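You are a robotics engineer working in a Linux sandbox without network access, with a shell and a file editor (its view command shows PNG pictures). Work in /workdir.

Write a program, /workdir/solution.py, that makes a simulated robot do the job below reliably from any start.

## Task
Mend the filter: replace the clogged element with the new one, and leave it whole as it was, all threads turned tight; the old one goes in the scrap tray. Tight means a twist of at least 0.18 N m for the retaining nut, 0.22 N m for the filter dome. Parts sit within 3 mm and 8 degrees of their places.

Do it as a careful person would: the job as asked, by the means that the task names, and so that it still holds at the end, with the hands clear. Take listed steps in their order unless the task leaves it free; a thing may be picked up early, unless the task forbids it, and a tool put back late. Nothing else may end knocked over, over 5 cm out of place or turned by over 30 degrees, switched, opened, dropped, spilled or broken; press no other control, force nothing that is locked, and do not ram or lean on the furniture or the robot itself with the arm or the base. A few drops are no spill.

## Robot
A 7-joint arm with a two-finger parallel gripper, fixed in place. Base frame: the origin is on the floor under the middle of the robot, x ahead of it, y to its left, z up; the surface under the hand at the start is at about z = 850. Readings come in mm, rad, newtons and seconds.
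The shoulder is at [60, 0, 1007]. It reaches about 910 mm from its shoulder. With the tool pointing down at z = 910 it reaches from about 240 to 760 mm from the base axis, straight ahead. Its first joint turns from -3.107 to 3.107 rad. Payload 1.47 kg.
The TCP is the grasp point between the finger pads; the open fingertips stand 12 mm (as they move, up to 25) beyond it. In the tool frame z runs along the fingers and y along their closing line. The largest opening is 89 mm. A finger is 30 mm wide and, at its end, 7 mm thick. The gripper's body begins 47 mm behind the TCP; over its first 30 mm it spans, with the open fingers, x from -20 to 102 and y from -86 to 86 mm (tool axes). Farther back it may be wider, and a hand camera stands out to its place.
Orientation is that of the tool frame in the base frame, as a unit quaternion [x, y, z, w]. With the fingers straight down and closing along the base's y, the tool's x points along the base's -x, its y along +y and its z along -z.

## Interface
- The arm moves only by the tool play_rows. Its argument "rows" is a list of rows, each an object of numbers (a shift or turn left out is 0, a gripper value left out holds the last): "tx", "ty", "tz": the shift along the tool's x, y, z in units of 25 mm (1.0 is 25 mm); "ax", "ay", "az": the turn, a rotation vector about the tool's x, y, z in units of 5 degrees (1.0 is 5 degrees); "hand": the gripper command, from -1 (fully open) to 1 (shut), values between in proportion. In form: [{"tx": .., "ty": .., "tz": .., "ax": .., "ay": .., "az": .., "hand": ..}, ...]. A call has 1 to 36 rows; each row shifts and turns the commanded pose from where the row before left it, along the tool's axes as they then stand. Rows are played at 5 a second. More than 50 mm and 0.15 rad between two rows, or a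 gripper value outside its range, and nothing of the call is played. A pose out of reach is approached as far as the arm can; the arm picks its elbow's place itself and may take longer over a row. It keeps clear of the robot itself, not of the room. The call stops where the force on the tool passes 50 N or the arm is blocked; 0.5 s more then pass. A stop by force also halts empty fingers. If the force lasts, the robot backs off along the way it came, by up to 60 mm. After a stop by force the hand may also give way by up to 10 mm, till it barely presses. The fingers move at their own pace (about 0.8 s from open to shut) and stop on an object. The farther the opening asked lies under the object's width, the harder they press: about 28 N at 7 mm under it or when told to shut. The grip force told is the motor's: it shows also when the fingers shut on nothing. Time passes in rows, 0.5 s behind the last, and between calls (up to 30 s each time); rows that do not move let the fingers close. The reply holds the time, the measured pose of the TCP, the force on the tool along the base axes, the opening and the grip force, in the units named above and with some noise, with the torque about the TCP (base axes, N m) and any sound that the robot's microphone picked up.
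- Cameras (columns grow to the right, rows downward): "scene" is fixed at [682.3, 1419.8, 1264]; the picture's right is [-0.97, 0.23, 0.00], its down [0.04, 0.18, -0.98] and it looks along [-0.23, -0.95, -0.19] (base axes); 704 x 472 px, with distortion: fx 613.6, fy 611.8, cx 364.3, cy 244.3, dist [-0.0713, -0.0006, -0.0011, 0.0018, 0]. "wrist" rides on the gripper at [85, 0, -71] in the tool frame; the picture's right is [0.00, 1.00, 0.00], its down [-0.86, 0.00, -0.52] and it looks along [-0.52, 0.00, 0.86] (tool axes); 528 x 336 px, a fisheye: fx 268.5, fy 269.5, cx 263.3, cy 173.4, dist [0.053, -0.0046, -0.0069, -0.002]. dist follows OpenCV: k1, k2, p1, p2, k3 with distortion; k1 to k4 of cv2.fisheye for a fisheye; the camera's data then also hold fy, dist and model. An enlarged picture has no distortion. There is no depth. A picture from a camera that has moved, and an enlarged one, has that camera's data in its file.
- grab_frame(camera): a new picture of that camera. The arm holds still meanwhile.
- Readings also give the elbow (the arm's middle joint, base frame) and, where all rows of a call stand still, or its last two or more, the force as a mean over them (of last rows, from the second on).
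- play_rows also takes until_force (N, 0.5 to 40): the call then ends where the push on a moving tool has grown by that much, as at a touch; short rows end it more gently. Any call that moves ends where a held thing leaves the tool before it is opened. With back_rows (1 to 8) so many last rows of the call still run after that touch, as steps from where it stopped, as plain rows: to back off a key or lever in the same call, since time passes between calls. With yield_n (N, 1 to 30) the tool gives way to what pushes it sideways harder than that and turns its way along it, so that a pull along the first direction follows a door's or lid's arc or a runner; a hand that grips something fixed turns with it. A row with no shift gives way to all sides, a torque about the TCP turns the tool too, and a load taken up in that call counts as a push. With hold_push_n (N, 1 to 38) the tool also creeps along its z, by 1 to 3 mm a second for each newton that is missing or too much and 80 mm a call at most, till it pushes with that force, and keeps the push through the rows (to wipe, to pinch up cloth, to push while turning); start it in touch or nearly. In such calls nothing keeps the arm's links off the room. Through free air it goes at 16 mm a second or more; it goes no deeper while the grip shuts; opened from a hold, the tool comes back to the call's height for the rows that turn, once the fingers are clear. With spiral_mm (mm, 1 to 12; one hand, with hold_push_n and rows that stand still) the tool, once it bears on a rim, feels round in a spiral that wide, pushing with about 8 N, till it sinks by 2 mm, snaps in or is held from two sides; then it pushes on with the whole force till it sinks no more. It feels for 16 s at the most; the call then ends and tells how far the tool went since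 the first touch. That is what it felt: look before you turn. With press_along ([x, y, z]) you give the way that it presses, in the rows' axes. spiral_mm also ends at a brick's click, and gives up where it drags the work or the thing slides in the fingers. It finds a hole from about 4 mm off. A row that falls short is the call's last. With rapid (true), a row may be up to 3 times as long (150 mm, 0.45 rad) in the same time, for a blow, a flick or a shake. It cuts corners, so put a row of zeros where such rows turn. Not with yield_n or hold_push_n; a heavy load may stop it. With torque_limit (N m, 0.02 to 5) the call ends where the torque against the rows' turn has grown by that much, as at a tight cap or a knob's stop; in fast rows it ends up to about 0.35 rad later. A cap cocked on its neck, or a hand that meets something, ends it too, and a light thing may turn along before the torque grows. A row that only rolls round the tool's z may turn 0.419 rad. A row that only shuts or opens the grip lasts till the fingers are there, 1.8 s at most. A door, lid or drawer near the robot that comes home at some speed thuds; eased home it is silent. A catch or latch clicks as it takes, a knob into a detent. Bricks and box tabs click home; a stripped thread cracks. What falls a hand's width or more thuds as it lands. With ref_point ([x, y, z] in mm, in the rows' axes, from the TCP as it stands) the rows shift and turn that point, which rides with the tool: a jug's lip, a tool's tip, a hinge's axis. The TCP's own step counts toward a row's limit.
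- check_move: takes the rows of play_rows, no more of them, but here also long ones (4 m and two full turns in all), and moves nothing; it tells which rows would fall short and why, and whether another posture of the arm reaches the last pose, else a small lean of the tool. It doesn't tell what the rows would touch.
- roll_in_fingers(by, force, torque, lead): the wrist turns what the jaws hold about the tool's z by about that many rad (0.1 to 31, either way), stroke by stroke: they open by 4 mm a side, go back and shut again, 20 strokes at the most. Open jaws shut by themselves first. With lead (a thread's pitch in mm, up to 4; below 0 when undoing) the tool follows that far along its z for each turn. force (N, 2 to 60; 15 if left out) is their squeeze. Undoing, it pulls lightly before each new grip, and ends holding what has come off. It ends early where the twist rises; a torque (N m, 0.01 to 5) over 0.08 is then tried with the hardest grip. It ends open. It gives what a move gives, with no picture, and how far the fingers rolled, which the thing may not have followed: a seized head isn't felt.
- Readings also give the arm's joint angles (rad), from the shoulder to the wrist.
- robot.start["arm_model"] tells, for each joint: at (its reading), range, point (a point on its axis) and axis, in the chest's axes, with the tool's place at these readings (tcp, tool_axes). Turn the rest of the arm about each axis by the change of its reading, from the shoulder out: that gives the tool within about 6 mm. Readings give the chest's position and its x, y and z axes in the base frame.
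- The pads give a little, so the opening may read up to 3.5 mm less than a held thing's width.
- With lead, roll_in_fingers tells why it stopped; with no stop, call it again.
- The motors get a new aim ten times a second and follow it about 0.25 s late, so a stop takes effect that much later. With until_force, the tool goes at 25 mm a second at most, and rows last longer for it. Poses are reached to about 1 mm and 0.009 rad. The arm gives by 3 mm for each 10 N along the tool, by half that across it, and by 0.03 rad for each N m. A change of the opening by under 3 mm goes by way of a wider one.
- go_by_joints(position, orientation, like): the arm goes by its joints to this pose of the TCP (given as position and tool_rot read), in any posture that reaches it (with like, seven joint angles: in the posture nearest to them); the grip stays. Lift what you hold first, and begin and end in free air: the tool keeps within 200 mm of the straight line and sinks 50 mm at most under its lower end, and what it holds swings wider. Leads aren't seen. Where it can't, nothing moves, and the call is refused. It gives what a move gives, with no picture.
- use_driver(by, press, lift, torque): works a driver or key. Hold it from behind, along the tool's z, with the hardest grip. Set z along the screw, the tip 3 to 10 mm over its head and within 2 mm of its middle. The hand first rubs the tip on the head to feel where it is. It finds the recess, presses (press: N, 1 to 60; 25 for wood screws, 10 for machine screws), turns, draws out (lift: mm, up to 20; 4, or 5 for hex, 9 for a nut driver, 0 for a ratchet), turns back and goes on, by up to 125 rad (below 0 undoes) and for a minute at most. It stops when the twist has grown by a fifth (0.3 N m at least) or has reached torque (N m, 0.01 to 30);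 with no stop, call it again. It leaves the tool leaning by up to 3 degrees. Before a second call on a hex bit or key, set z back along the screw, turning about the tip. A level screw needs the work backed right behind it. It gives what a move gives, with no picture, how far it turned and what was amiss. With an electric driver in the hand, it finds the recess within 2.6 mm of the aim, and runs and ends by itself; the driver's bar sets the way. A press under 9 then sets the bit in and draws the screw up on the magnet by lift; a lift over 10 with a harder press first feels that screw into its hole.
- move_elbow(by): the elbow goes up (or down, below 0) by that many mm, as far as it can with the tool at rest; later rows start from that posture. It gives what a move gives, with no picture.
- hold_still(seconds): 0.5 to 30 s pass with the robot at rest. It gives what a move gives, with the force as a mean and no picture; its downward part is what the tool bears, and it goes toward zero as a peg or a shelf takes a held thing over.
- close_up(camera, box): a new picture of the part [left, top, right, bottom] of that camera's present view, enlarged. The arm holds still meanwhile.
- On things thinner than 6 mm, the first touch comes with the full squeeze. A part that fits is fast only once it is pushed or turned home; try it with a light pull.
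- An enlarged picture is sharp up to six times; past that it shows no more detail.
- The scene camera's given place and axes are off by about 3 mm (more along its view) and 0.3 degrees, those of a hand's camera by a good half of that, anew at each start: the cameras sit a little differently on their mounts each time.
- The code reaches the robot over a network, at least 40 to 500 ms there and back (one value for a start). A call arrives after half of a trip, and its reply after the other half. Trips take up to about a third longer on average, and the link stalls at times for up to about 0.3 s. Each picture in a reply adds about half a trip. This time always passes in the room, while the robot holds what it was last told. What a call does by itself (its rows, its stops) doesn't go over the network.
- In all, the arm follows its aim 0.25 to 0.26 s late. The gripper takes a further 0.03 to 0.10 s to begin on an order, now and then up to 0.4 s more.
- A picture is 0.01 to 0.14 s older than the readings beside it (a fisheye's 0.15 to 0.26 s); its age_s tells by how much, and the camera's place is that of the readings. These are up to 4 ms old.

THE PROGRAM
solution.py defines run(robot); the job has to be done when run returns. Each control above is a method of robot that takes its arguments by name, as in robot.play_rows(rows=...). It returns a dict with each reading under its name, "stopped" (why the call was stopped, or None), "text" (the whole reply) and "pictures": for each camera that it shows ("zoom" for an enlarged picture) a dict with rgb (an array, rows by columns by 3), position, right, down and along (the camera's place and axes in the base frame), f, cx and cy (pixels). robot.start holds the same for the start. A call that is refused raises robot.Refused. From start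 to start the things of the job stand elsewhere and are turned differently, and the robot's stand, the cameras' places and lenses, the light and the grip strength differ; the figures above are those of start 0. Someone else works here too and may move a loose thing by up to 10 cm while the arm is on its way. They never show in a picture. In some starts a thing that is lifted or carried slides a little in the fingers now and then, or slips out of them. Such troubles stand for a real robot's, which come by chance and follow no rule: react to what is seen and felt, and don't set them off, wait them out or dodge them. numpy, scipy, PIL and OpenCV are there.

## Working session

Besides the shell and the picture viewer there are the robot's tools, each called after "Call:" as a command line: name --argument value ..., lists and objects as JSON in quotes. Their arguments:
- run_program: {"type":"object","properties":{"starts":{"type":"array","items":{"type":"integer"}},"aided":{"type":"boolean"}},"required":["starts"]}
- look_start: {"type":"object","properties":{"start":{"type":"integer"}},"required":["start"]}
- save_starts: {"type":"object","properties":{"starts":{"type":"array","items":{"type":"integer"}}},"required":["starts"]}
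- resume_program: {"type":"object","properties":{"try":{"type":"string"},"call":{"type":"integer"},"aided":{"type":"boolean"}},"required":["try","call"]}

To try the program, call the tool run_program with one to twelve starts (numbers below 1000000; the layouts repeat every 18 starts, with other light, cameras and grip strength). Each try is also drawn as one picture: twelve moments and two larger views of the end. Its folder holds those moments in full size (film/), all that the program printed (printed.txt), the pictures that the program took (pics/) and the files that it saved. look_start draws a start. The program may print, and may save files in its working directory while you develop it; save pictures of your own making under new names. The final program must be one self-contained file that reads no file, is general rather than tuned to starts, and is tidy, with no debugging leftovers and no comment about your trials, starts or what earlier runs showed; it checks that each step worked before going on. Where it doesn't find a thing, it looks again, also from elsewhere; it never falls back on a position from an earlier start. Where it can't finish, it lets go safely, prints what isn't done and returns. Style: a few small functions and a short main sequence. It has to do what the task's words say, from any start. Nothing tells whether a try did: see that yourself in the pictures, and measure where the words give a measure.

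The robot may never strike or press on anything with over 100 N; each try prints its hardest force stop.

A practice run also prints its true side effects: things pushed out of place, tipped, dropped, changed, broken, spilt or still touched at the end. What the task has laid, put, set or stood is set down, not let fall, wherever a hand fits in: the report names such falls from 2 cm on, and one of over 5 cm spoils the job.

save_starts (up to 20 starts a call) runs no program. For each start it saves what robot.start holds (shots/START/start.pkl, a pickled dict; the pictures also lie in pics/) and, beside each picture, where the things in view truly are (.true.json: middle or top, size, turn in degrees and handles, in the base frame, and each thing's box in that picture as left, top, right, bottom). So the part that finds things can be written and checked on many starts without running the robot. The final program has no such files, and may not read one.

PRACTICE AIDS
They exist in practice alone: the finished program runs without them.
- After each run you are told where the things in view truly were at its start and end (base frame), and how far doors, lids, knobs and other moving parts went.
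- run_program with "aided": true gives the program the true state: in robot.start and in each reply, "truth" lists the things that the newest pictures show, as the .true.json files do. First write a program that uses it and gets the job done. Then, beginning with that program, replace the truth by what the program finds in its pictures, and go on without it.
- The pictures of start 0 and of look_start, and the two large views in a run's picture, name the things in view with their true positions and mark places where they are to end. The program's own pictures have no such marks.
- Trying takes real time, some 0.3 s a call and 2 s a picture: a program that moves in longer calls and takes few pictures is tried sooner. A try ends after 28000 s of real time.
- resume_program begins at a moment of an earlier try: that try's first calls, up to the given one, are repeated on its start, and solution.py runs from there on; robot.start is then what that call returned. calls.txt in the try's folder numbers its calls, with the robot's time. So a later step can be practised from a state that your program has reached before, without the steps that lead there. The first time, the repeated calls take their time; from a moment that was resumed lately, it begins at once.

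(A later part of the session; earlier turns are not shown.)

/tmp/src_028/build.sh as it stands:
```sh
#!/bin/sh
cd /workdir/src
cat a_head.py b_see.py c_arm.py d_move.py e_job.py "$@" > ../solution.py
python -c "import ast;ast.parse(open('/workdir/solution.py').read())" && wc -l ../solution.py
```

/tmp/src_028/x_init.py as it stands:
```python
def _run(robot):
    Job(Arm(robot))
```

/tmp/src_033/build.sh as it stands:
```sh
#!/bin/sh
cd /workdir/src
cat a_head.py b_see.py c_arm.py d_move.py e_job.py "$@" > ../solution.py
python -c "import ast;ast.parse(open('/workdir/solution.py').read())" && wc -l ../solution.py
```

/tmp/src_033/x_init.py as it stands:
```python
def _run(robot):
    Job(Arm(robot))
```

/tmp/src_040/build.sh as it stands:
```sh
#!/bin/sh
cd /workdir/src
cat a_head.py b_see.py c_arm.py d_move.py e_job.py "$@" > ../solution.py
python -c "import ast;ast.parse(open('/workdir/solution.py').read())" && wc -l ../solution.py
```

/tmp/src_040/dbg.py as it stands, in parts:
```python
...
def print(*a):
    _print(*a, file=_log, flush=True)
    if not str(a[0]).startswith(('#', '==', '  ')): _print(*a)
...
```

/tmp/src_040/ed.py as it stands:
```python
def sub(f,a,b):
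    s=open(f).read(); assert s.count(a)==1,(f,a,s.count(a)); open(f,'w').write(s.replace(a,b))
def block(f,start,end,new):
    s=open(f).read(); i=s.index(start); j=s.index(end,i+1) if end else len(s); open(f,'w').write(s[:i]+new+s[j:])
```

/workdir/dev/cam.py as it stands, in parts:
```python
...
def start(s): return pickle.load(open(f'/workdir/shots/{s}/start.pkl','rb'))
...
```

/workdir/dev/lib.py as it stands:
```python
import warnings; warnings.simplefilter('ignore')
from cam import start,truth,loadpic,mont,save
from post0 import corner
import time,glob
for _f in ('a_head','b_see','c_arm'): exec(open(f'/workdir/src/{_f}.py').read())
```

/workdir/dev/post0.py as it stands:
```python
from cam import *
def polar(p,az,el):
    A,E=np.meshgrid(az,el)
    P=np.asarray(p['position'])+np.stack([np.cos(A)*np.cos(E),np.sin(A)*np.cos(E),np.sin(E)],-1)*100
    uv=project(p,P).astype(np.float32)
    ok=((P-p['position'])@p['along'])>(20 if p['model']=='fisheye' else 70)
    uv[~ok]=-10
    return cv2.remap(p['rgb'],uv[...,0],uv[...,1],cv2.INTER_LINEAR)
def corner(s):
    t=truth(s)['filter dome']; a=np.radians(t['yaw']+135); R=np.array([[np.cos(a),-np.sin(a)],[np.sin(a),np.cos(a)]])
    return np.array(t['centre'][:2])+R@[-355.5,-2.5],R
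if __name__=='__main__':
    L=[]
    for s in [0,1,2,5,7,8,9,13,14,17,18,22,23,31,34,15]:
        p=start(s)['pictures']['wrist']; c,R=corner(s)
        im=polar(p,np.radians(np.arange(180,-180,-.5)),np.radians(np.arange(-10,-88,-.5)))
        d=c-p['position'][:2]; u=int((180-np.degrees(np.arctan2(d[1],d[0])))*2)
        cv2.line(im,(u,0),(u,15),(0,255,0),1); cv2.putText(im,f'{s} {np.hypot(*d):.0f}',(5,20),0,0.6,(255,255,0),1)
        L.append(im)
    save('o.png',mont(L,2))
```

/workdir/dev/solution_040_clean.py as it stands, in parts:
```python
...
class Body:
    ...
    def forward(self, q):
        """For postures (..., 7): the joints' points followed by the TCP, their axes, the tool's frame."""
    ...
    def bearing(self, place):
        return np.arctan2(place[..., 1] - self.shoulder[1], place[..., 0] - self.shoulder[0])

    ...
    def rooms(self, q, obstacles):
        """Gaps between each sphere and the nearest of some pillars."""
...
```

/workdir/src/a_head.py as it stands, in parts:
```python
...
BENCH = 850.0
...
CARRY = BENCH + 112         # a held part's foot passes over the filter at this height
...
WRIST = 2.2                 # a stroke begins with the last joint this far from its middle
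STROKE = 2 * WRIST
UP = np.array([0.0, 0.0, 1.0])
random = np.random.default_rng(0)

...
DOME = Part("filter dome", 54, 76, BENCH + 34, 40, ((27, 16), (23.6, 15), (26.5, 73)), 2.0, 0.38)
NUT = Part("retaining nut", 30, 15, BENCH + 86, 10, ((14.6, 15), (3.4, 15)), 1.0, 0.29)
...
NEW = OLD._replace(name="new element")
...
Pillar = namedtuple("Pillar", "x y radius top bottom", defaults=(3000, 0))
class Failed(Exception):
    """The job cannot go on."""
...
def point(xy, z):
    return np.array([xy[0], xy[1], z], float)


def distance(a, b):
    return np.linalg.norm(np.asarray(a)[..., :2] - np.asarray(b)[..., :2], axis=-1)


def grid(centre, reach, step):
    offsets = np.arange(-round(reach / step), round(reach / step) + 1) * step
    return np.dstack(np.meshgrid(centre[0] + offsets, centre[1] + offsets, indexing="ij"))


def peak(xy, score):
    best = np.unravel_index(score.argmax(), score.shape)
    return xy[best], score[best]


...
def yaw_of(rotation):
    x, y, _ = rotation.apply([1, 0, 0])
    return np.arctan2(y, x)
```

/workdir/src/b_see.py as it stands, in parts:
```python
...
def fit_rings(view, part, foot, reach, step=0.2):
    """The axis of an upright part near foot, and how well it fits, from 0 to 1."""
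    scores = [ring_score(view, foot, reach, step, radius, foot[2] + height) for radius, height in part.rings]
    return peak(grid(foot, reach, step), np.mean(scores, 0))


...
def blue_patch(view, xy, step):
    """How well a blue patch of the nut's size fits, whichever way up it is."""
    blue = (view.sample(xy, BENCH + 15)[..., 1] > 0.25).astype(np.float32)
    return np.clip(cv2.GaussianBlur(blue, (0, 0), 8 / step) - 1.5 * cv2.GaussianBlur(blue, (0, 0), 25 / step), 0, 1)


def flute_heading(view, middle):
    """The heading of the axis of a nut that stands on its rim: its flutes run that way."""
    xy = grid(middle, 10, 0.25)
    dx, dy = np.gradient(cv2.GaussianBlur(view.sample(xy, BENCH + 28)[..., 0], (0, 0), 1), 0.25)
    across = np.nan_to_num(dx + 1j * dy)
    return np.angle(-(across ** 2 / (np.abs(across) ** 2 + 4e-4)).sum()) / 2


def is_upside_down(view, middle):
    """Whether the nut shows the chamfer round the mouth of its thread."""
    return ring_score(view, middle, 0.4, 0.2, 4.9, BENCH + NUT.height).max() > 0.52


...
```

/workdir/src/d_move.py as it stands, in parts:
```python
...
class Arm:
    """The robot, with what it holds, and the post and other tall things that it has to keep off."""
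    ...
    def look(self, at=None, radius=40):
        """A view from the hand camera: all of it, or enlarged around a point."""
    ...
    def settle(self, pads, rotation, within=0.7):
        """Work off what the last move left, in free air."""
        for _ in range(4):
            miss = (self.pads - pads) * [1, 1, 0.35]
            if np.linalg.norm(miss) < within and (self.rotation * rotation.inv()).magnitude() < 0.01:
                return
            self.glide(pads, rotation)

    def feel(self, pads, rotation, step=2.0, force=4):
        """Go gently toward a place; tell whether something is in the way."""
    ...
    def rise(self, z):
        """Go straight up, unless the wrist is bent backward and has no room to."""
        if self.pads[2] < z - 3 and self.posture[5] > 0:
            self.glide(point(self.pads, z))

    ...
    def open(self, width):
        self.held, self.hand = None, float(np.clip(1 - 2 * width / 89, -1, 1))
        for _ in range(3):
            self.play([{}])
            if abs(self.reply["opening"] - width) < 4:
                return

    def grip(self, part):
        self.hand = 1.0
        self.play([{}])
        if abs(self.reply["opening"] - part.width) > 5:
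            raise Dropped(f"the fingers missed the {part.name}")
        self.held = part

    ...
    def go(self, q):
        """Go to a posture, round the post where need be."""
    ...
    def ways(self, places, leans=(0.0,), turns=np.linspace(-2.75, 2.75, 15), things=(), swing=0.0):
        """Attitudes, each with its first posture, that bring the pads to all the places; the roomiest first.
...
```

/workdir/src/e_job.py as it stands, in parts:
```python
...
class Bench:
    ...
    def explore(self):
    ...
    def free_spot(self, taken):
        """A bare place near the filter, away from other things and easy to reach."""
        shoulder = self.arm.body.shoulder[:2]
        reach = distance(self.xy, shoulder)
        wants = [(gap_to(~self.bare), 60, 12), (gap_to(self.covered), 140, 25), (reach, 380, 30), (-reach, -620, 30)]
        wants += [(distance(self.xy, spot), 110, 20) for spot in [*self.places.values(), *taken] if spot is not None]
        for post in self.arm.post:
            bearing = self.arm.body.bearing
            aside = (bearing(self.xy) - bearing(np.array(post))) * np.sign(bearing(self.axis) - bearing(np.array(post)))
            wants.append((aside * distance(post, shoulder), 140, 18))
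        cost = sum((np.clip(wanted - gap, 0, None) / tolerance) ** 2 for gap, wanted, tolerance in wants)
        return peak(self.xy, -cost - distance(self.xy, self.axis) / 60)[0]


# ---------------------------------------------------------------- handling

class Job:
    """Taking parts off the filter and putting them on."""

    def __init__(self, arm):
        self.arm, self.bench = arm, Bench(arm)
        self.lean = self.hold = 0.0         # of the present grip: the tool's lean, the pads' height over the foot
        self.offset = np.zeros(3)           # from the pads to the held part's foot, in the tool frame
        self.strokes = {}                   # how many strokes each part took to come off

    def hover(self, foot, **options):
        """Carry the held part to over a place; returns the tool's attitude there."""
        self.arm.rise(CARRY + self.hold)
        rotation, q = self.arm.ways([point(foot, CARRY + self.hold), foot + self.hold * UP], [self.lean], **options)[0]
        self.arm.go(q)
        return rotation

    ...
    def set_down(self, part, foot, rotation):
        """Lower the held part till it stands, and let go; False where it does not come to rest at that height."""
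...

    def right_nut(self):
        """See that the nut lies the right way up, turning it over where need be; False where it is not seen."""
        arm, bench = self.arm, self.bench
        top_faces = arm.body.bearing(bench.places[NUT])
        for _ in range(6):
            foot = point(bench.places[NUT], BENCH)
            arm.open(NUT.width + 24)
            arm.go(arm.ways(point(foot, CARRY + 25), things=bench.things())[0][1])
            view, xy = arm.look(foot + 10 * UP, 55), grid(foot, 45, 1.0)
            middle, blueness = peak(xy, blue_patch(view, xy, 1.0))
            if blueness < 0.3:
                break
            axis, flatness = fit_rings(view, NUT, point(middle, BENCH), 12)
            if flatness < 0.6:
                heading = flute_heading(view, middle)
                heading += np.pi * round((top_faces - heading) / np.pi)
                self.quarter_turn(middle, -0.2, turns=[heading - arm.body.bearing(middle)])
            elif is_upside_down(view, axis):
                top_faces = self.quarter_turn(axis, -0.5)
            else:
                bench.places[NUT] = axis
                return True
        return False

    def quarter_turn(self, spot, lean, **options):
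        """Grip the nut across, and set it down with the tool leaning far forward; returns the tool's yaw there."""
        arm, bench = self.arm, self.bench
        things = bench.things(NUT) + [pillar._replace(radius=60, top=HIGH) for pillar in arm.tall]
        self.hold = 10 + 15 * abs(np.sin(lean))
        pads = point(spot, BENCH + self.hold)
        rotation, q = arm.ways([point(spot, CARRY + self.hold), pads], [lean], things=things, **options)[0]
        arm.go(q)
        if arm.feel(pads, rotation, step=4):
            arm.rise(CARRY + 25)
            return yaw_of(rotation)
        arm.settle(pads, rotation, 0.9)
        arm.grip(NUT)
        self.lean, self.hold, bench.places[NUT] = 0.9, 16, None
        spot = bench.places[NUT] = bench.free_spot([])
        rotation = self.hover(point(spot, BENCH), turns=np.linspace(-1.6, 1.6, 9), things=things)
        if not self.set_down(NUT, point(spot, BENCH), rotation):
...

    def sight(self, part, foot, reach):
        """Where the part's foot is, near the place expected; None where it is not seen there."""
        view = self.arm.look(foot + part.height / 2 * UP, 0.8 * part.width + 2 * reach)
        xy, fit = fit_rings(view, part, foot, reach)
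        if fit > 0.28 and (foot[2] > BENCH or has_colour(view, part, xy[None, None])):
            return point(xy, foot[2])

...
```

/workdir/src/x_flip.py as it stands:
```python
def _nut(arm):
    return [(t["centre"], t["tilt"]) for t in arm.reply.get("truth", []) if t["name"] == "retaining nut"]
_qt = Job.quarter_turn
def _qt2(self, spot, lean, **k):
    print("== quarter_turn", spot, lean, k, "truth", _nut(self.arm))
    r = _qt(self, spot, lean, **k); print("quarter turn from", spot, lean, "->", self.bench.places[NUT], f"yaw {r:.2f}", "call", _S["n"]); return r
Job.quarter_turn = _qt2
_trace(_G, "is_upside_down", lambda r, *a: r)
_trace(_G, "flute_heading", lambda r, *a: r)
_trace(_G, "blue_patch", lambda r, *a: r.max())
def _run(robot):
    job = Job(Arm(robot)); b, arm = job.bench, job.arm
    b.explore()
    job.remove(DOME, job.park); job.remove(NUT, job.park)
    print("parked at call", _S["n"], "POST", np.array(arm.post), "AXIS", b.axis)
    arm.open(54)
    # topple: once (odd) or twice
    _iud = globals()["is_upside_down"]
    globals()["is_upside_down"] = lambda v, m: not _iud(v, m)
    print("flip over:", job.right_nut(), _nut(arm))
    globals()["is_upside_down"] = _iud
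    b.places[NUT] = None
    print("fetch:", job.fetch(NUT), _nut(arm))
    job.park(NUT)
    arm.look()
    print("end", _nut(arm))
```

View /workdir/runs/043_start243/film.png

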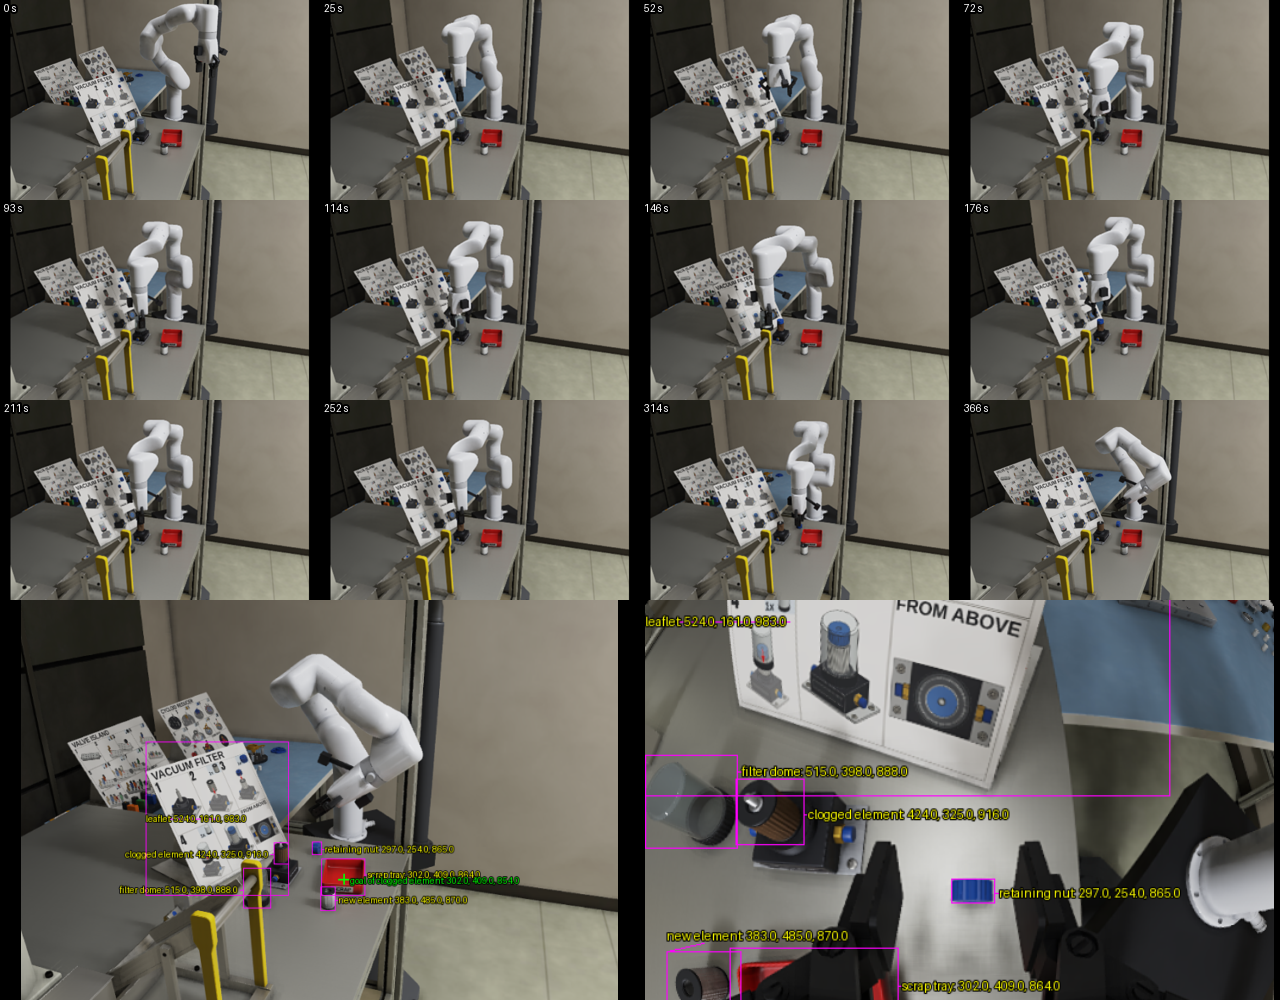

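```bash
cd /workdir; cat dev/tall.py | head -60; cat src/x_init.py; ls dev | head -80; ls runs | tail -n 30 | tr '\n' ' '
```

```text
import os,sys; os.environ['OMP_NUM_THREADS']=os.environ['OPENBLAS_NUM_THREADS']='1'
from lib import *
for _f in ('d_move','e_job'): exec(open(f'/workdir/src/{_f}.py').read())
np.set_printoptions(precision=2,suppress=True,linewidth=200)
def one(s):
    class R: start=start(s)
    a=Arm(R); a.post=[Pillar(*corner(s)[0],30)]; b=a.body
    q0=([a.posture]+b.ease(a.posture,a.post+b.STAND))[-1]
    P,_,T=b.forward(q0)
    if q0[5]>0 and P[7,2]<1171: q0=b.inverse(point(P[7],1171)[None],T[None],b.swivel(P)[None],q0[None])[0][0]
    a.reply=dict(a.reply); a.reply['joint angles']=q0
    sh=b.shoulder[:2]; foot=np.array(truth(s)['filter dome']['centre'][:2]); perch=sh+(foot-sh)*min(.9,540/distance(foot,sh))
    q1=a.ways(point(perch,HIGH),turns=[-2.2,-1.4,1.4,2.2])[0][1]
    if b.direct(q0,q1,[a.post]): return
    o=[]
    for k in range(3):
        t0=time.time(); r=b.detour(q0,q1,a.post)
        if r is None: o.append('None'); continue
        P=np.array([q0]+r); room,lean=b.legs(P[:-1],P[1:],P[[0,-1]],[a.post],15); o.append('%d:l%.1f r%.0f %.0fs'%(len(r),lean.max(),room.min(),time.time()-t0))
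    return '%d q5=%.1f %s'%(s,q0[5],o)
from multiprocessing import Pool
with Pool(os.cpu_count()) as p: print('\n'.join(x for x in p.map(one,[int(x) for x in sys.argv[1:]] or range(92),1) if x))
def _run(robot):
    job = Job(Arm(robot)); b = job.bench
    b.explore()
    T = _S["truth"]
    e = lambda p, n: None if p is None or n not in T else round(float(distance(p, T[n][0])), 1)
    print("err", e(b.axis, "filter dome"), e(b.places[NEW], "new element"), e(b.tray, "scrap tray"))
an1.py
base.py
cam.py
e1.py
e2.py
e3.py
ex.py
f1.py
fs.py
g1.py
g2.py
kin.py
lib.py
m1.py
mast.py
mast2.py
o.png
p2.py
p3.py
pipe1.py
pipe2.py
pipe3.py
pipe4.py
post0.py
post1.py
r1.py
ref.py
rep.py
rim.py
scene2.txt
sm.sh
solution_033_dbg.py
solution_037_clean.py
solution_040_clean.py
sv.py
sv2.py
t54.py
t54b.py
t54c.py
t54d.py
t54e.py
t54f.py
t_post.py
t_route.py
tall.py
038_start110 038_start207 039_start101 039_start106 039_start109 039_start111 039_start112 039_start207 040_start1031 040_start2050 040_start214 040_start215 040_start216 040_start217 040_start225 040_start243 040_start3067 040_start4085 040_start5103 040_start6121 041_start216 041_start243 042_start120 042_start121 042_start243 042_start4 043_start120 043_start121 043_start243 043_start4 
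```

```bash
cd /workdir/src; cat > x_dump.py <<'EOF'
def _run(robot):
    import pickle
    job = Job(Arm(robot)); b, arm = job.bench, job.arm
    b.explore()
    pickle.dump(dict(axis=b.axis, xy=b.xy, tray=b.tray, bare=b.bare, covered=b.covered, new=b.places[NEW], tall=[tuple(p) for p in arm.tall], post=[tuple(p) for p in arm.post], q=arm.posture), open('state.pkl', 'wb'))
EOF
./build.sh dbg.py x_dump.py; cat ../dev/lib.py | head -40; python - <<'EOF'
import json,glob
for f in glob.glob('/workdir/shots/4/pics/*.true.json')[:1]: print(json.dumps([t for t in json.load(open(f)) if 'leaf' in str(t)] if isinstance(json.load(open(f)),list) else json.load(open(f)))[:1500])
EOF
```

```text
1105 ../solution.py
import warnings; warnings.simplefilter('ignore')
from cam import start,truth,loadpic,mont,save
from post0 import corner
import time,glob
for _f in ('a_head','b_see','c_arm'): exec(open(f'/workdir/src/{_f}.py').read())
{"time_s": 0.0, "things": [{"name": "new element", "centre": [683.0, 319.0, 870.0], "size": [32.0, 32.0, 40.0], "yaw": -7.0, "tilt": 0, "foot_top_z": [850.0, 890.0], "box": [362, 207, 380, 231]}, {"name": "retaining nut", "centre": [566.0, 255.0, 943.0], "size": [30.0, 30.0, 15.0], "yaw": -135.0, "tilt": 0, "foot_top_z": [936.0, 951.0], "box": [356, 181, 379, 205]}, {"name": "filter dome", "centre": [566.0, 255.0, 922.0], "size": [57.0, 57.0, 76.0], "yaw": -135.0, "tilt": 0, "foot_top_z": [884.0, 960.0], "box": [339, 156, 388, 214]}, {"name": "clogged element", "centre": [566.0, 255.0, 916.0], "size": [32.0, 32.0, 40.0], "yaw": -135.0, "tilt": 0, "foot_top_z": [896.0, 936.0], "box": [348, 167, 373, 194]}, {"name": "vac scrap", "top": [480.0, 381.0, 854.0], "size": [89.0, 114.0], "yaw": 34.0}, {"name": "leaflet", "centre": [753.0, 88.0, 983.0], "size": [300.0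, 193.0, 265.0], "yaw": -127.0, "tilt": 0, "foot_top_z": [850.0, 1115.0], "box": [126, 173, 340, 351]}, {"name": "scrap tray", "centre": [480.0, 381.0, 864.0], "size": [95.0, 120.0, 28.0], "yaw": 34.0, "tilt": 0, "foot_top_z": [850.0, 878.0], "box": [386, 74, 466, 162]}]}
```

Call:
run_program --starts '[0,1,2,3,4,5,6,7,8,9,12,13]' --aided true

```text
start 0: the program ran to its end; ended at 53 s after 33 calls; force stops 0; side effects: none; picture: runs/044_start0/film.png
truly, at the start (base frame, mm): new element middle [459.0, 417.0, 870.0], turned 35.0 degrees; retaining nut middle [495.0, 325.0, 943.0], turned -135.0 degrees; filter dome middle [495.0, 325.0, 922.0], turned -135.0 degrees; clogged element middle [495.0, 325.0, 916.0], turned -135.0 degrees; vac scrap top [414.0, 216.0, 854.0], turned -135.0 degrees
truly, at the end (base frame, mm): new element middle [459.0, 417.0, 870.0], turned 35.0 degrees; retaining nut middle [495.0, 325.0, 943.0], turned -135.0 degrees; filter dome middle [495.0, 325.0, 922.0], turned -135.0 degrees; clogged element middle [495.0, 325.0, 916.0], turned -135.0 degrees; vac scrap top [414.0, 216.0, 854.0], turned -135.0 degrees; leaflet middle [622.0, 150.0, 983.0], turned -143.0 degrees; scrap tray middle [414.0, 216.0, 864.0], turned -135.0 degrees

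start 1: the program ran to its end; ended at 54 s after 34 calls; force stops 0; side effects: none; picture: runs/044_start1/film.png
truly, at the start (base frame, mm): new element middle [513.0, 539.0, 870.0], turned 96.0 degrees; retaining nut middle [495.0, 325.0, 943.0], turned -135.0 degrees; filter dome middle [495.0, 325.0, 922.0], turned -135.0 degrees; clogged element middle [495.0, 325.0, 916.0], turned -135.0 degrees; vac scrap top [414.0, 216.0, 854.0], turned -135.0 degrees; scrap tray middle [414.0, 216.0, 864.0], turned -135.0 degrees
truly, at the end (base frame, mm): new element middle [513.0, 539.0, 870.0], turned 96.0 degrees; retaining nut middle [495.0, 325.0, 943.0], turned -135.0 degrees; filter dome middle [495.0, 325.0, 922.0], turned -135.0 degrees; clogged element middle [495.0, 325.0, 916.0], turned -135.0 degrees; vac scrap top [414.0, 216.0, 854.0], turned -135.0 degrees; scrap tray middle [414.0, 216.0, 864.0], turned -135.0 degrees; leaflet middle [642.0, 142.0, 983.0], turned -122.0 degrees

start 2: the program ran to its end; ended at 61 s after 36 calls; force stops 0; side effects: none; picture: runs/044_start2/film.png
truly, at the start (base frame, mm): new element middle [629.0, 427.0, 870.0], turned 125.0 degrees; retaining nut middle [566.0, 325.0, 943.0], turned -135.0 degrees; filter dome middle [566.0, 325.0, 922.0], turned -135.0 degrees; clogged element middle [566.0, 325.0, 916.0], turned -135.0 degrees; vac scrap top [484.0, 216.0, 854.0], turned -135.0 degrees; scrap tray middle [484.0, 216.0, 864.0], turned -135.0 degrees
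truly, at the end (base frame, mm): new element middle [629.0, 427.0, 870.0], turned 125.0 degrees; retaining nut middle [566.0, 325.0, 943.0], turned -135.0 degrees; filter dome middle [566.0, 325.0, 922.0], turned -135.0 degrees; clogged element middle [566.0, 325.0, 916.0], turned -135.0 degrees; vac scrap top [484.0, 216.0, 854.0], turned -135.0 degrees; scrap tray middle [484.0, 216.0, 864.0], turned -135.0 degrees; leaflet middle [723.0, 155.0, 983.0], turned -119.0 degrees

start 3: the program ran to its end; ended at 63 s after 36 calls; force stops 0; side effects: none; picture: runs/044_start3/film.png
truly, at the start (base frame, mm): new element middle [602.0, 435.0, 870.0], turned 121.0 degrees; retaining nut middle [601.0, 290.0, 943.0], turned -135.0 degrees; filter dome middle [601.0, 290.0, 922.0], turned -135.0 degrees; clogged element middle [601.0, 290.0, 916.0], turned -135.0 degrees; vac scrap top [477.0, 380.0, 854.0], turned 122.0 degrees; leaflet middle [741.0, 140.0, 983.0], turned -131.0 degrees; scrap tray middle [477.0, 380.0, 864.0], turned 122.0 degrees
truly, at the end (base frame, mm): new element middle [602.0, 435.0, 870.0], turned 121.0 degrees; retaining nut middle [601.0, 290.0, 943.0], turned -135.0 degrees; filter dome middle [601.0, 290.0, 922.0], turned -135.0 degrees; clogged element middle [601.0, 290.0, 916.0], turned -135.0 degrees; vac scrap top [477.0, 380.0, 854.0], turned 122.0 degrees; leaflet middle [741.0, 140.0, 983.0], turned -131.0 degrees; scrap tray middle [477.0, 380.0, 864.0], turned 122.0 degrees

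start 4: the program ran to its end; ended at 60 s after 36 calls; force stops 0; side effects: none; picture: runs/044_start4/film.png
truly, at the start (base frame, mm): new element middle [683.0, 319.0, 870.0], turned -7.0 degrees; retaining nut middle [566.0, 255.0, 943.0], turned -135.0 degrees; filter dome middle [566.0, 255.0, 922.0], turned -135.0 degrees; clogged element middle [566.0, 255.0, 916.0], turned -135.0 degrees; vac scrap top [480.0, 381.0, 854.0], turned 34.0 degrees; leaflet middle [753.0, 88.0, 983.0], turned -127.0 degrees; scrap tray middle [480.0, 381.0, 864.0], turned 34.0 degrees
truly, at the end (base frame, mm): new element middle [683.0, 319.0, 870.0], turned -7.0 degrees; retaining nut middle [566.0, 255.0, 943.0], turned -135.0 degrees; filter dome middle [566.0, 255.0, 922.0], turned -135.0 degrees; clogged element middle [566.0, 255.0, 916.0], turned -135.0 degrees; vac scrap top [480.0, 381.0, 854.0], turned 34.0 degrees; scrap tray middle [480.0, 381.0, 864.0], turned 34.0 degrees; leaflet middle [753.0, 88.0, 983.0], turned -127.0 degrees

start 5: the program ran to its end; ended at 62 s after 34 calls; force stops 0; side effects: none; picture: runs/044_start5/film.png
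truly, at the start (base frame, mm): new element middle [244.0, 415.0, 870.0], turned 132.0 degrees; retaining nut middle [424.0, 325.0, 943.0], turned -135.0 degrees; filter dome middle [424.0, 325.0, 922.0], turned -135.0 degrees; clogged element middle [424.0, 325.0, 916.0], turned -135.0 degrees; vac scrap top [327.0, 350.0, 854.0], turned 135.0 degrees; leaflet middle [574.0, 227.0, 983.0], turned -134.0 degrees
truly, at the end (base frame, mm): new element middle [244.0, 415.0, 870.0], turned 132.0 degrees; retaining nut middle [424.0, 325.0, 943.0], turned -135.0 degrees; filter dome middle [424.0, 325.0, 922.0], turned -135.0 degrees; clogged element middle [424.0, 325.0, 916.0], turned -135.0 degrees; vac scrap top [327.0, 350.0, 854.0], turned 135.0 degrees; leaflet middle [574.0, 227.0, 983.0], turned -134.0 degrees; scrap tray middle [327.0, 350.0, 864.0], turned 135.0 degrees

start 6: the program ran to its end; ended at 56 s after 35 calls; force stops 0; side effects: none; picture: runs/044_start6/film.png
truly, at the start (base frame, mm): new element middle [425.0, 534.0, 870.0], turned 106.0 degrees; retaining nut middle [495.0, 396.0, 943.0], turned -135.0 degrees; filter dome middle [495.0, 396.0, 922.0], turned -135.0 degrees; clogged element middle [495.0, 396.0, 916.0], turned -135.0 degrees; vac scrap top [414.0, 286.0, 854.0], turned -135.0 degrees; scrap tray middle [414.0, 286.0, 864.0], turned -135.0 degrees; leaflet middle [608.0, 182.0, 983.0], turned -138.0 degrees
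truly, at the end (base frame, mm): new element middle [425.0, 534.0, 870.0], turned 106.0 degrees; retaining nut middle [495.0, 396.0, 943.0], turned -135.0 degrees; filter dome middle [495.0, 396.0, 922.0], turned -135.0 degrees; clogged element middle [495.0, 396.0, 916.0], turned -135.0 degrees; vac scrap top [414.0, 286.0, 854.0], turned -135.0 degrees; scrap tray middle [414.0, 286.0, 864.0], turned -135.0 degrees; leaflet middle [608.0, 182.0, 983.0], turned -138.0 degrees

start 7: the program ran to its end; ended at 47 s after 36 calls; force stops 0; side effects: none; picture: runs/044_start7/film.png
truly, at the start (base frame, mm): new element middle [405.0, 364.0, 870.0], turned 27.0 degrees; retaining nut middle [495.0, 325.0, 943.0], turned -135.0 degrees; filter dome middle [495.0, 325.0, 922.0], turned -135.0 degrees; clogged element middle [495.0, 325.0, 916.0], turned -135.0 degrees; vac scrap top [414.0, 216.0, 854.0], turned -135.0 degrees; scrap tray middle [414.0, 216.0, 864.0], turned -135.0 degrees
truly, at the end (base frame, mm): new element middle [405.0, 364.0, 870.0], turned 27.0 degrees; retaining nut middle [495.0, 325.0, 943.0], turned -135.0 degrees; filter dome middle [495.0, 325.0, 922.0], turned -135.0 degrees; clogged element middle [495.0, 325.0, 916.0], turned -135.0 degrees; vac scrap top [414.0, 216.0, 854.0], turned -135.0 degrees; scrap tray middle [414.0, 216.0, 864.0], turned -135.0 degrees; leaflet middle [681.0, 149.0, 983.0], turned -124.0 degrees

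start 8: the program ran to its end; ended at 48 s after 32 calls; force stops 0; side effects: none; picture: runs/044_start8/film.png
truly, at the start (base frame, mm): new element middle [383.0, 603.0, 870.0], turned -138.0 degrees; retaining nut middle [460.0, 431.0, 943.0], turned -135.0 degrees; filter dome middle [460.0, 431.0, 922.0], turned -135.0 degrees; clogged element middle [460.0, 431.0, 916.0], turned -135.0 degrees; vac scrap top [342.0, 477.0, 854.0], turned 170.0 degrees; scrap tray middle [342.0, 477.0, 864.0], turned 170.0 degrees
truly, at the end (base frame, mm): new element middle [383.0, 603.0, 870.0], turned -138.0 degrees; retaining nut middle [460.0, 431.0, 943.0], turned -135.0 degrees; filter dome middle [460.0, 431.0, 922.0], turned -135.0 degrees; clogged element middle [460.0, 431.0, 916.0], turned -135.0 degrees; vac scrap top [342.0, 477.0, 854.0], turned 170.0 degrees; leaflet middle [572.0, 268.0, 983.0], turned -117.0 degrees; scrap tray middle [342.0, 477.0, 864.0], turned 170.0 degrees

start 9: the program ran to its end; ended at 55 s after 34 calls; force stops 0; side effects: none; picture: runs/044_start9/film.png
truly, at the start (base frame, mm): new element middle [383.0, 485.0, 870.0], turned 68.0 degrees; retaining nut middle [424.0, 325.0, 943.0], turned -135.0 degrees; filter dome middle [424.0, 325.0, 922.0], turned -135.0 degrees; clogged element middle [424.0, 325.0, 916.0], turned -135.0 degrees; vac scrap top [302.0, 409.0, 854.0], turned 147.0 degrees; scrap tray middle [302.0, 409.0, 864.0], turned 147.0 degrees
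truly, at the end (base frame, mm): new element middle [383.0, 485.0, 870.0], turned 68.0 degrees; retaining nut middle [424.0, 325.0, 943.0], turned -135.0 degrees; filter dome middle [424.0, 325.0, 922.0], turned -135.0 degrees; clogged element middle [424.0, 325.0, 916.0], turned -135.0 degrees; vac scrap top [302.0, 409.0, 854.0], turned 147.0 degrees; leaflet middle [524.0, 160.0, 983.0], turned -155.0 degrees; scrap tray middle [302.0, 409.0, 864.0], turned 147.0 degrees

start 12: the program ran to its end; ended at 61 s after 34 calls; force stops 0; side effects: none; picture: runs/044_start12/film.png
truly, at the start (base frame, mm): new element middle [545.0, 394.0, 870.0], turned 75.0 degrees; retaining nut middle [530.0, 290.0, 943.0], turned -135.0 degrees; filter dome middle [530.0, 290.0, 922.0], turned -135.0 degrees; clogged element middle [530.0, 290.0, 916.0], turned -135.0 degrees; vac scrap top [449.0, 180.0, 854.0], turned -135.0 degrees; scrap tray middle [449.0, 180.0, 864.0], turned -135.0 degrees; leaflet middle [703.0, 97.0, 983.0], turned -121.0 degrees
truly, at the end (base frame, mm): new element middle [545.0, 394.0, 870.0], turned 75.0 degrees; retaining nut middle [530.0, 290.0, 943.0], turned -135.0 degrees; filter dome middle [530.0, 290.0, 922.0], turned -135.0 degrees; clogged element middle [530.0, 290.0, 916.0], turned -135.0 degrees; vac scrap top [449.0, 180.0, 854.0], turned -135.0 degrees; scrap tray middle [449.0, 180.0, 864.0], turned -135.0 degrees; leaflet middle [703.0, 97.0, 983.0], turned -121.0 degrees

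start 13: the program ran to its end; ended at 47 s after 33 calls; force stops 0; side effects: none; picture: runs/044_start13/film.png
truly, at the start (base frame, mm): new element middle [423.0, 425.0, 870.0], turned 171.0 degrees; retaining nut middle [389.0, 290.0, 943.0], turned -135.0 degrees; filter dome middle [389.0, 290.0, 922.0], turned -135.0 degrees; clogged element middle [389.0, 290.0, 916.0], turned -135.0 degrees; vac scrap top [264.0, 348.0, 854.0], turned -46.0 degrees; scrap tray middle [264.0, 348.0, 864.0], turned -46.0 degrees
truly, at the end (base frame, mm): new element middle [423.0, 425.0, 870.0], turned 171.0 degrees; retaining nut middle [389.0, 290.0, 943.0], turned -135.0 degrees; filter dome middle [389.0, 290.0, 922.0], turned -135.0 degrees; clogged element middle [389.0, 290.0, 916.0], turned -135.0 degrees; vac scrap top [264.0, 348.0, 854.0], turned -46.0 degrees; leaflet middle [512.0, 141.0, 983.0], turned -135.0 degrees; scrap tray middle [264.0, 348.0, 864.0], turned -46.0 degrees
```

```bash
cd /workdir/dev; cat > lean.py <<'EOF'
import os,sys,pickle; os.environ['OMP_NUM_THREADS']=os.environ['OPENBLAS_NUM_THREADS']='1'
from lib import *
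for _f in ('d_move','e_job'): exec(open(f'/workdir/src/{_f}.py').read())
np.set_printoptions(precision=2,suppress=True,linewidth=200)
LEAF={0:(622,150,-143),1:(642,142,-122),2:(723,155,-119),3:(741,140,-131),4:(753,88,-127),5:(574,227,-134),6:(608,182,-138),7:(681,149,-124),8:(572,268,-117),9:(524,160,-155),12:(703,97,-121),13:(512,141,-135)}
def leaf(s):
    x,y,a=LEAF[s]; a=np.radians(a); u=np.array([np.cos(a),np.sin(a)]); v=np.array([-u[1],u[0]])
    return [Pillar(*(np.array([x,y])+i*u+j*v),6,BENCH+min(265,10+(j+96)*265/130)) for i in np.linspace(-145,145,25) for j in np.linspace(-91,91,16)]
def one(s):
    class R: start=start(s)
    job=Job(Arm(R)); a,b=job.arm,job.bench; st=pickle.load(open(f'/workdir/runs/044_start{s}/state.pkl','rb'))
    for k in 'axis xy tray bare covered'.split(): setattr(b,k,st[k])
    b.places[NEW]=st['new']; a.tall=[Pillar(*p) for p in st['tall']]; a.post=[Pillar(*p) for p in st['post']]
    a.reply=dict(a.reply); a.reply['joint angles']=st['q']
    b.places[DOME]=b.free_spot([])
    L=leaf(s); o=[]
    for name,things in (('plain',b.things()),('infl',b.things()+[p._replace(radius=30,top=p.top+100) for p in a.tall])):
        spots=[]; res=[]; t0=time.time()
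        for _ in range(5):
            spots.append(b.free_spot(spots))
            try: r,q=a.ways(point(spots[-1],BENCH+16),[LEAN],np.linspace(-1.6,1.6,9),things)[0]
            except Failed: continue
            res.append((min(a.body.rooms(q,things).min(),a.body.rooms(q,a.post).min()-25),a.body.rooms(q,b.things()).min(),a.body.rooms(q,a.post).min(),a.body.rooms(q,L).min(),yaw_of(r)-a.body.bearing(spots[-1])))
        i=np.argmax([r[0] for r in res])
        o.append('%s #%d %s %.1fs'%(name,i,np.array(res[i]).round(1),time.time()-t0))
    return '%d %s'%(s,' | '.join(o))
LEAN=float(sys.argv[1])
from multiprocessing import Pool
with Pool(os.cpu_count()) as p: print('\n'.join(x for x in p.map(one,list(LEAF),1) if x))
EOF
python lean.py 0.85
```

```text
0 plain #1 [ 13.8  13.8  87.9 167.6  -0.8] 1.2s | infl #1 [ -2.5  -2.5  52.8 224.3  -0.4] 1.8s
1 plain #3 [ 20.9  30.2  45.9 238.6   0. ] 1.2s | infl #0 [ -6.1  -6.1 160.7  96.4   1.6] 1.8s
2 plain #4 [ 25.2  25.2  62.2 277.5  -1.6] 0.8s | infl #4 [ -4.   25.2  62.2 277.5  -1.6] 1.6s
3 plain #3 [ 19.6  19.6 115.   40.7  -1.6] 0.7s | infl #3 [  4.7  19.6 115.   40.7  -1.6] 1.6s
4 plain #3 [ 33.4  33.4  95.1 125.6  -1.6] 0.7s | infl #0 [  7.   37.5 162.5  44.9   0.8] 1.6s
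5 plain #4 [ 19.   19.  126.7  17.2  -1.2] 0.9s | infl #3 [-2.5 -0.6 72.2 53.3 -1.6] 2.0s
6 plain #3 [ -4.5  -4.5  38.2 291.3  -1.6] 0.8s | infl #1 [-10.4 -10.4 123.9 133.3  -0.4] 1.9s
7 plain #1 [ 19.1  19.1  83.4 255.5  -0.4] 1.1s | infl #1 [ -2.1  19.1  83.4 255.5  -0.4] 1.3s
8 plain #1 [ -1.   -1.   67.6 166.2  -0.4] 0.8s | infl #4 [ -6.1  -6.1  75.1 140.7   1.6] 1.6s
9 plain #1 [ 17.7  17.7  86.9 133.3  -1.6] 0.9s | infl #0 [ 5.9  5.9 37.5 84.7 -1.6] 1.8s
12 plain #2 [ 16.4  16.4  70.3 230.5  -1.2] 0.8s | infl #4 [ 14.   14.   40.1 222.9  -0.4] 1.4s
13 plain #1 [ 15.5  15.5 101.6 196.2  -0.4] 0.8s | infl #1 [ 15.5  15.5 101.6 196.2  -0.4] 1.9s
```

```bash
cd /workdir/runs; awk '/parked at call/{f=1} f' 043_start120/log.txt | cut -c1-200 | sed -n 5,22p; cd ../src; cat > /tmp/e.py <<'EOF'
from ed import *
block('e_job.py', '    def right_nut(self):', '    def sight(self, part, foot, reach):', '''    def right_nut(self):
        """See that the nut lies the right way up, turning it over where need be; False where it is not seen."""
        arm, bench = self.arm, self.bench
        top_faces = None
        for _ in range(6):
            foot = point(bench.places[NUT], BENCH)
            arm.open(NUT.width + 24)
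            arm.go(arm.ways(point(foot, CARRY + 25), things=bench.things())[0][1])
            view, xy = arm.look(foot + 10 * UP, 55), grid(foot, 45, 1.0)
            middle, blueness = peak(xy, blue_patch(view, xy, 1.0))
            if blueness < 0.3:
                break
            axis, flatness = fit_rings(view, NUT, point(middle, BENCH), 12)
            if flatness < 0.6:
                headings = flute_heading(view, middle) + np.array([0, np.pi])
                if top_faces is not None:
                    headings = headings[np.cos(headings - top_faces) >= 0]
                self.quarter_turn(middle, 0.0, turns=headings - arm.body.bearing(middle))
                top_faces = None
            elif is_upside_down(view, axis):
                top_faces = self.quarter_turn(axis, -0.5)
            else:
                bench.places[NUT] = axis
                return True
        return False

    def quarter_turn(self, spot, lean, **options):
        """Grip the nut across, and set it down with the tool leaning far forward; returns the tool's yaw there."""
        arm, bench = self.arm, self.bench
        bench.places[NUT], self.hold = None, 10 + 15 * abs(np.sin(lean))
        target, turn = bench.room_to_tip()
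        pads = point(spot, BENCH + self.hold)
        rotation, q = arm.ways([point(spot, CARRY + self.hold), pads], [lean], things=bench.things(), **options)[0]
        arm.go(q)
        if arm.feel(pads, rotation, step=4):
            bench.places[NUT] = spot
            return arm.rise(CARRY + 25)
        arm.settle(pads, rotation, 0.9)
        arm.grip(NUT)
        self.lean, self.hold, bench.places[NUT] = TIP, 16, target
        rotation = self.hover(point(target, BENCH), turns=[turn], things=bench.things(NUT))
        if not self.set_down(NUT, point(target, BENCH), rotation):
            raise Failed("there is no room to turn the nut over")
        return yaw_of(rotation)

''')
sub('e_job.py', '''        return peak(self.xy, -cost - distance(self.xy, self.axis) / 60)[0]
''', '''        return peak(self.xy, -cost - distance(self.xy, self.axis) / 60)[0]

    def room_to_tip(self):
        """The free spot, and the tool's turn there, that leave the hand the most room to lean far forward."""
        arm, spots, rooms = self.arm, [], {}
        obstacles = self.things() + [post._replace(radius=55) for post in arm.post]
        for index in range(8):
            spots.append(self.free_spot(spots))
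            with suppress(Failed):
                rotation, q = arm.ways(point(spots[-1], BENCH + 16), [TIP], np.linspace(-1.6, 1.6, 9), obstacles)[0]
                rooms[index, yaw_of(rotation) - arm.body.bearing(spots[-1])] = arm.body.rooms(q, obstacles).min()
        if not rooms:
            raise Failed("there is no room to turn the nut over")
        index, turn = max(rooms, key=rooms.get)
        return spots[index], turn
''')
sub('a_head.py', '''STROKE = 2 * WRIST
''', '''STROKE = 2 * WRIST
TIP = 0.85                  # the tool leans this far forward to tip the nut over
''')
EOF
PYTHONPATH=. python /tmp/e.py; ./build.sh dbg.py x_flip.py; awk 'length>120{print FILENAME": "FNR}' [a-e]_*.py
```

```text
#161 close_up
  -> blue_patch 0.5769394
  -> fit_rings retaining nut foot [359.3  274.07 850.  ] d [1.  0.2] fit 0.89
  -> is_upside_down False
== quarter_turn [360.3  274.27] -0.5 {} truth [([360.0, 274.0, 857.0], 0)]
#162 go_b0  t310.1 [367.7, 273.9, 993.7] y-2 l[-476   25] F[0.2, -1.2, -1.0] T0.01 o53.3 g0.0 j7 0.56 sw -0.00 room 101 
#163 play30 {'until_force': 4} t315.9 [368.9, 273.7, 898.9] y-3 l[-484   16] F[0.0, 0.2, 1.4] T0.02 o53.3 g0.1 j7 0.51 sw -0.01 room 100 stopped in row 26: the force on the tool changed by as much as 
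#164 play6 {'until_force': 4} t317.0 [369.0, 273.7, 898.7] y-3 l[-480   20] F[-0.7, 0.2, 0.5] T-0.01 o53.3 g0.0 j7 0.51 sw -0.01 room 100 stopped in row 2: the force on the tool changed by as much as 
#165 play8  t319.2 [368.6, 272.9, 1000.5] y-3 l[-480   18] F[0.4, 0.4, -1.0] T0.0 o53.3 g0.0 j7 0.57 sw -0.01 room 101 
quarter turn from [360.3  274.27] -0.5 -> [360.3  275.07] yaw -0.05 call 165
#166 play1  t320.0 [368.6, 273.0, 1000.3] y-3 l[-482   18] F[0.03, 0.31, 0.38] T0.03 o53.3 g0.1 j7 0.57 sw -0.01 room 101 
#167 go_b0  t322.2 [366.4, 273.7, 1000.9] y5 l[-500 -173] F[0.9, -0.6, -0.1] T0.0 o53.3 g0.1 j7 0.57 sw -0.13 room 106 
#168 go_b0  t323.5 [364.1, 274.9, 1001.9] y19 l[-454 -242] F[-0.1, 0.7, -0.6] T0.01 o53.3 g0.0 j7 0.51 sw -0.32 room 125 
#169 go_b0  t325.0 [362.0, 274.6, 1002.1] y33 l[-297 -170] F[1.1, -0.4, -0.3] T0.02 o53.3 g0.0 j7 0.44 sw -0.50 room 125 
#170 go_b0  t326.4 [359.8, 275.8, 1003.6] y42 l[-3 -3] F[-0.2, -0.6, 0.9] T-0.01 o53.3 g0.0 j7 0.49 sw -0.71 room 101 
#171 close_up
  -> blue_patch 0.57696843
  -> fit_rings retaining nut foot [361.3  275.07 850.  ] d [-0.8 -1.2] fit 0.91
1142 ../solution.py
```

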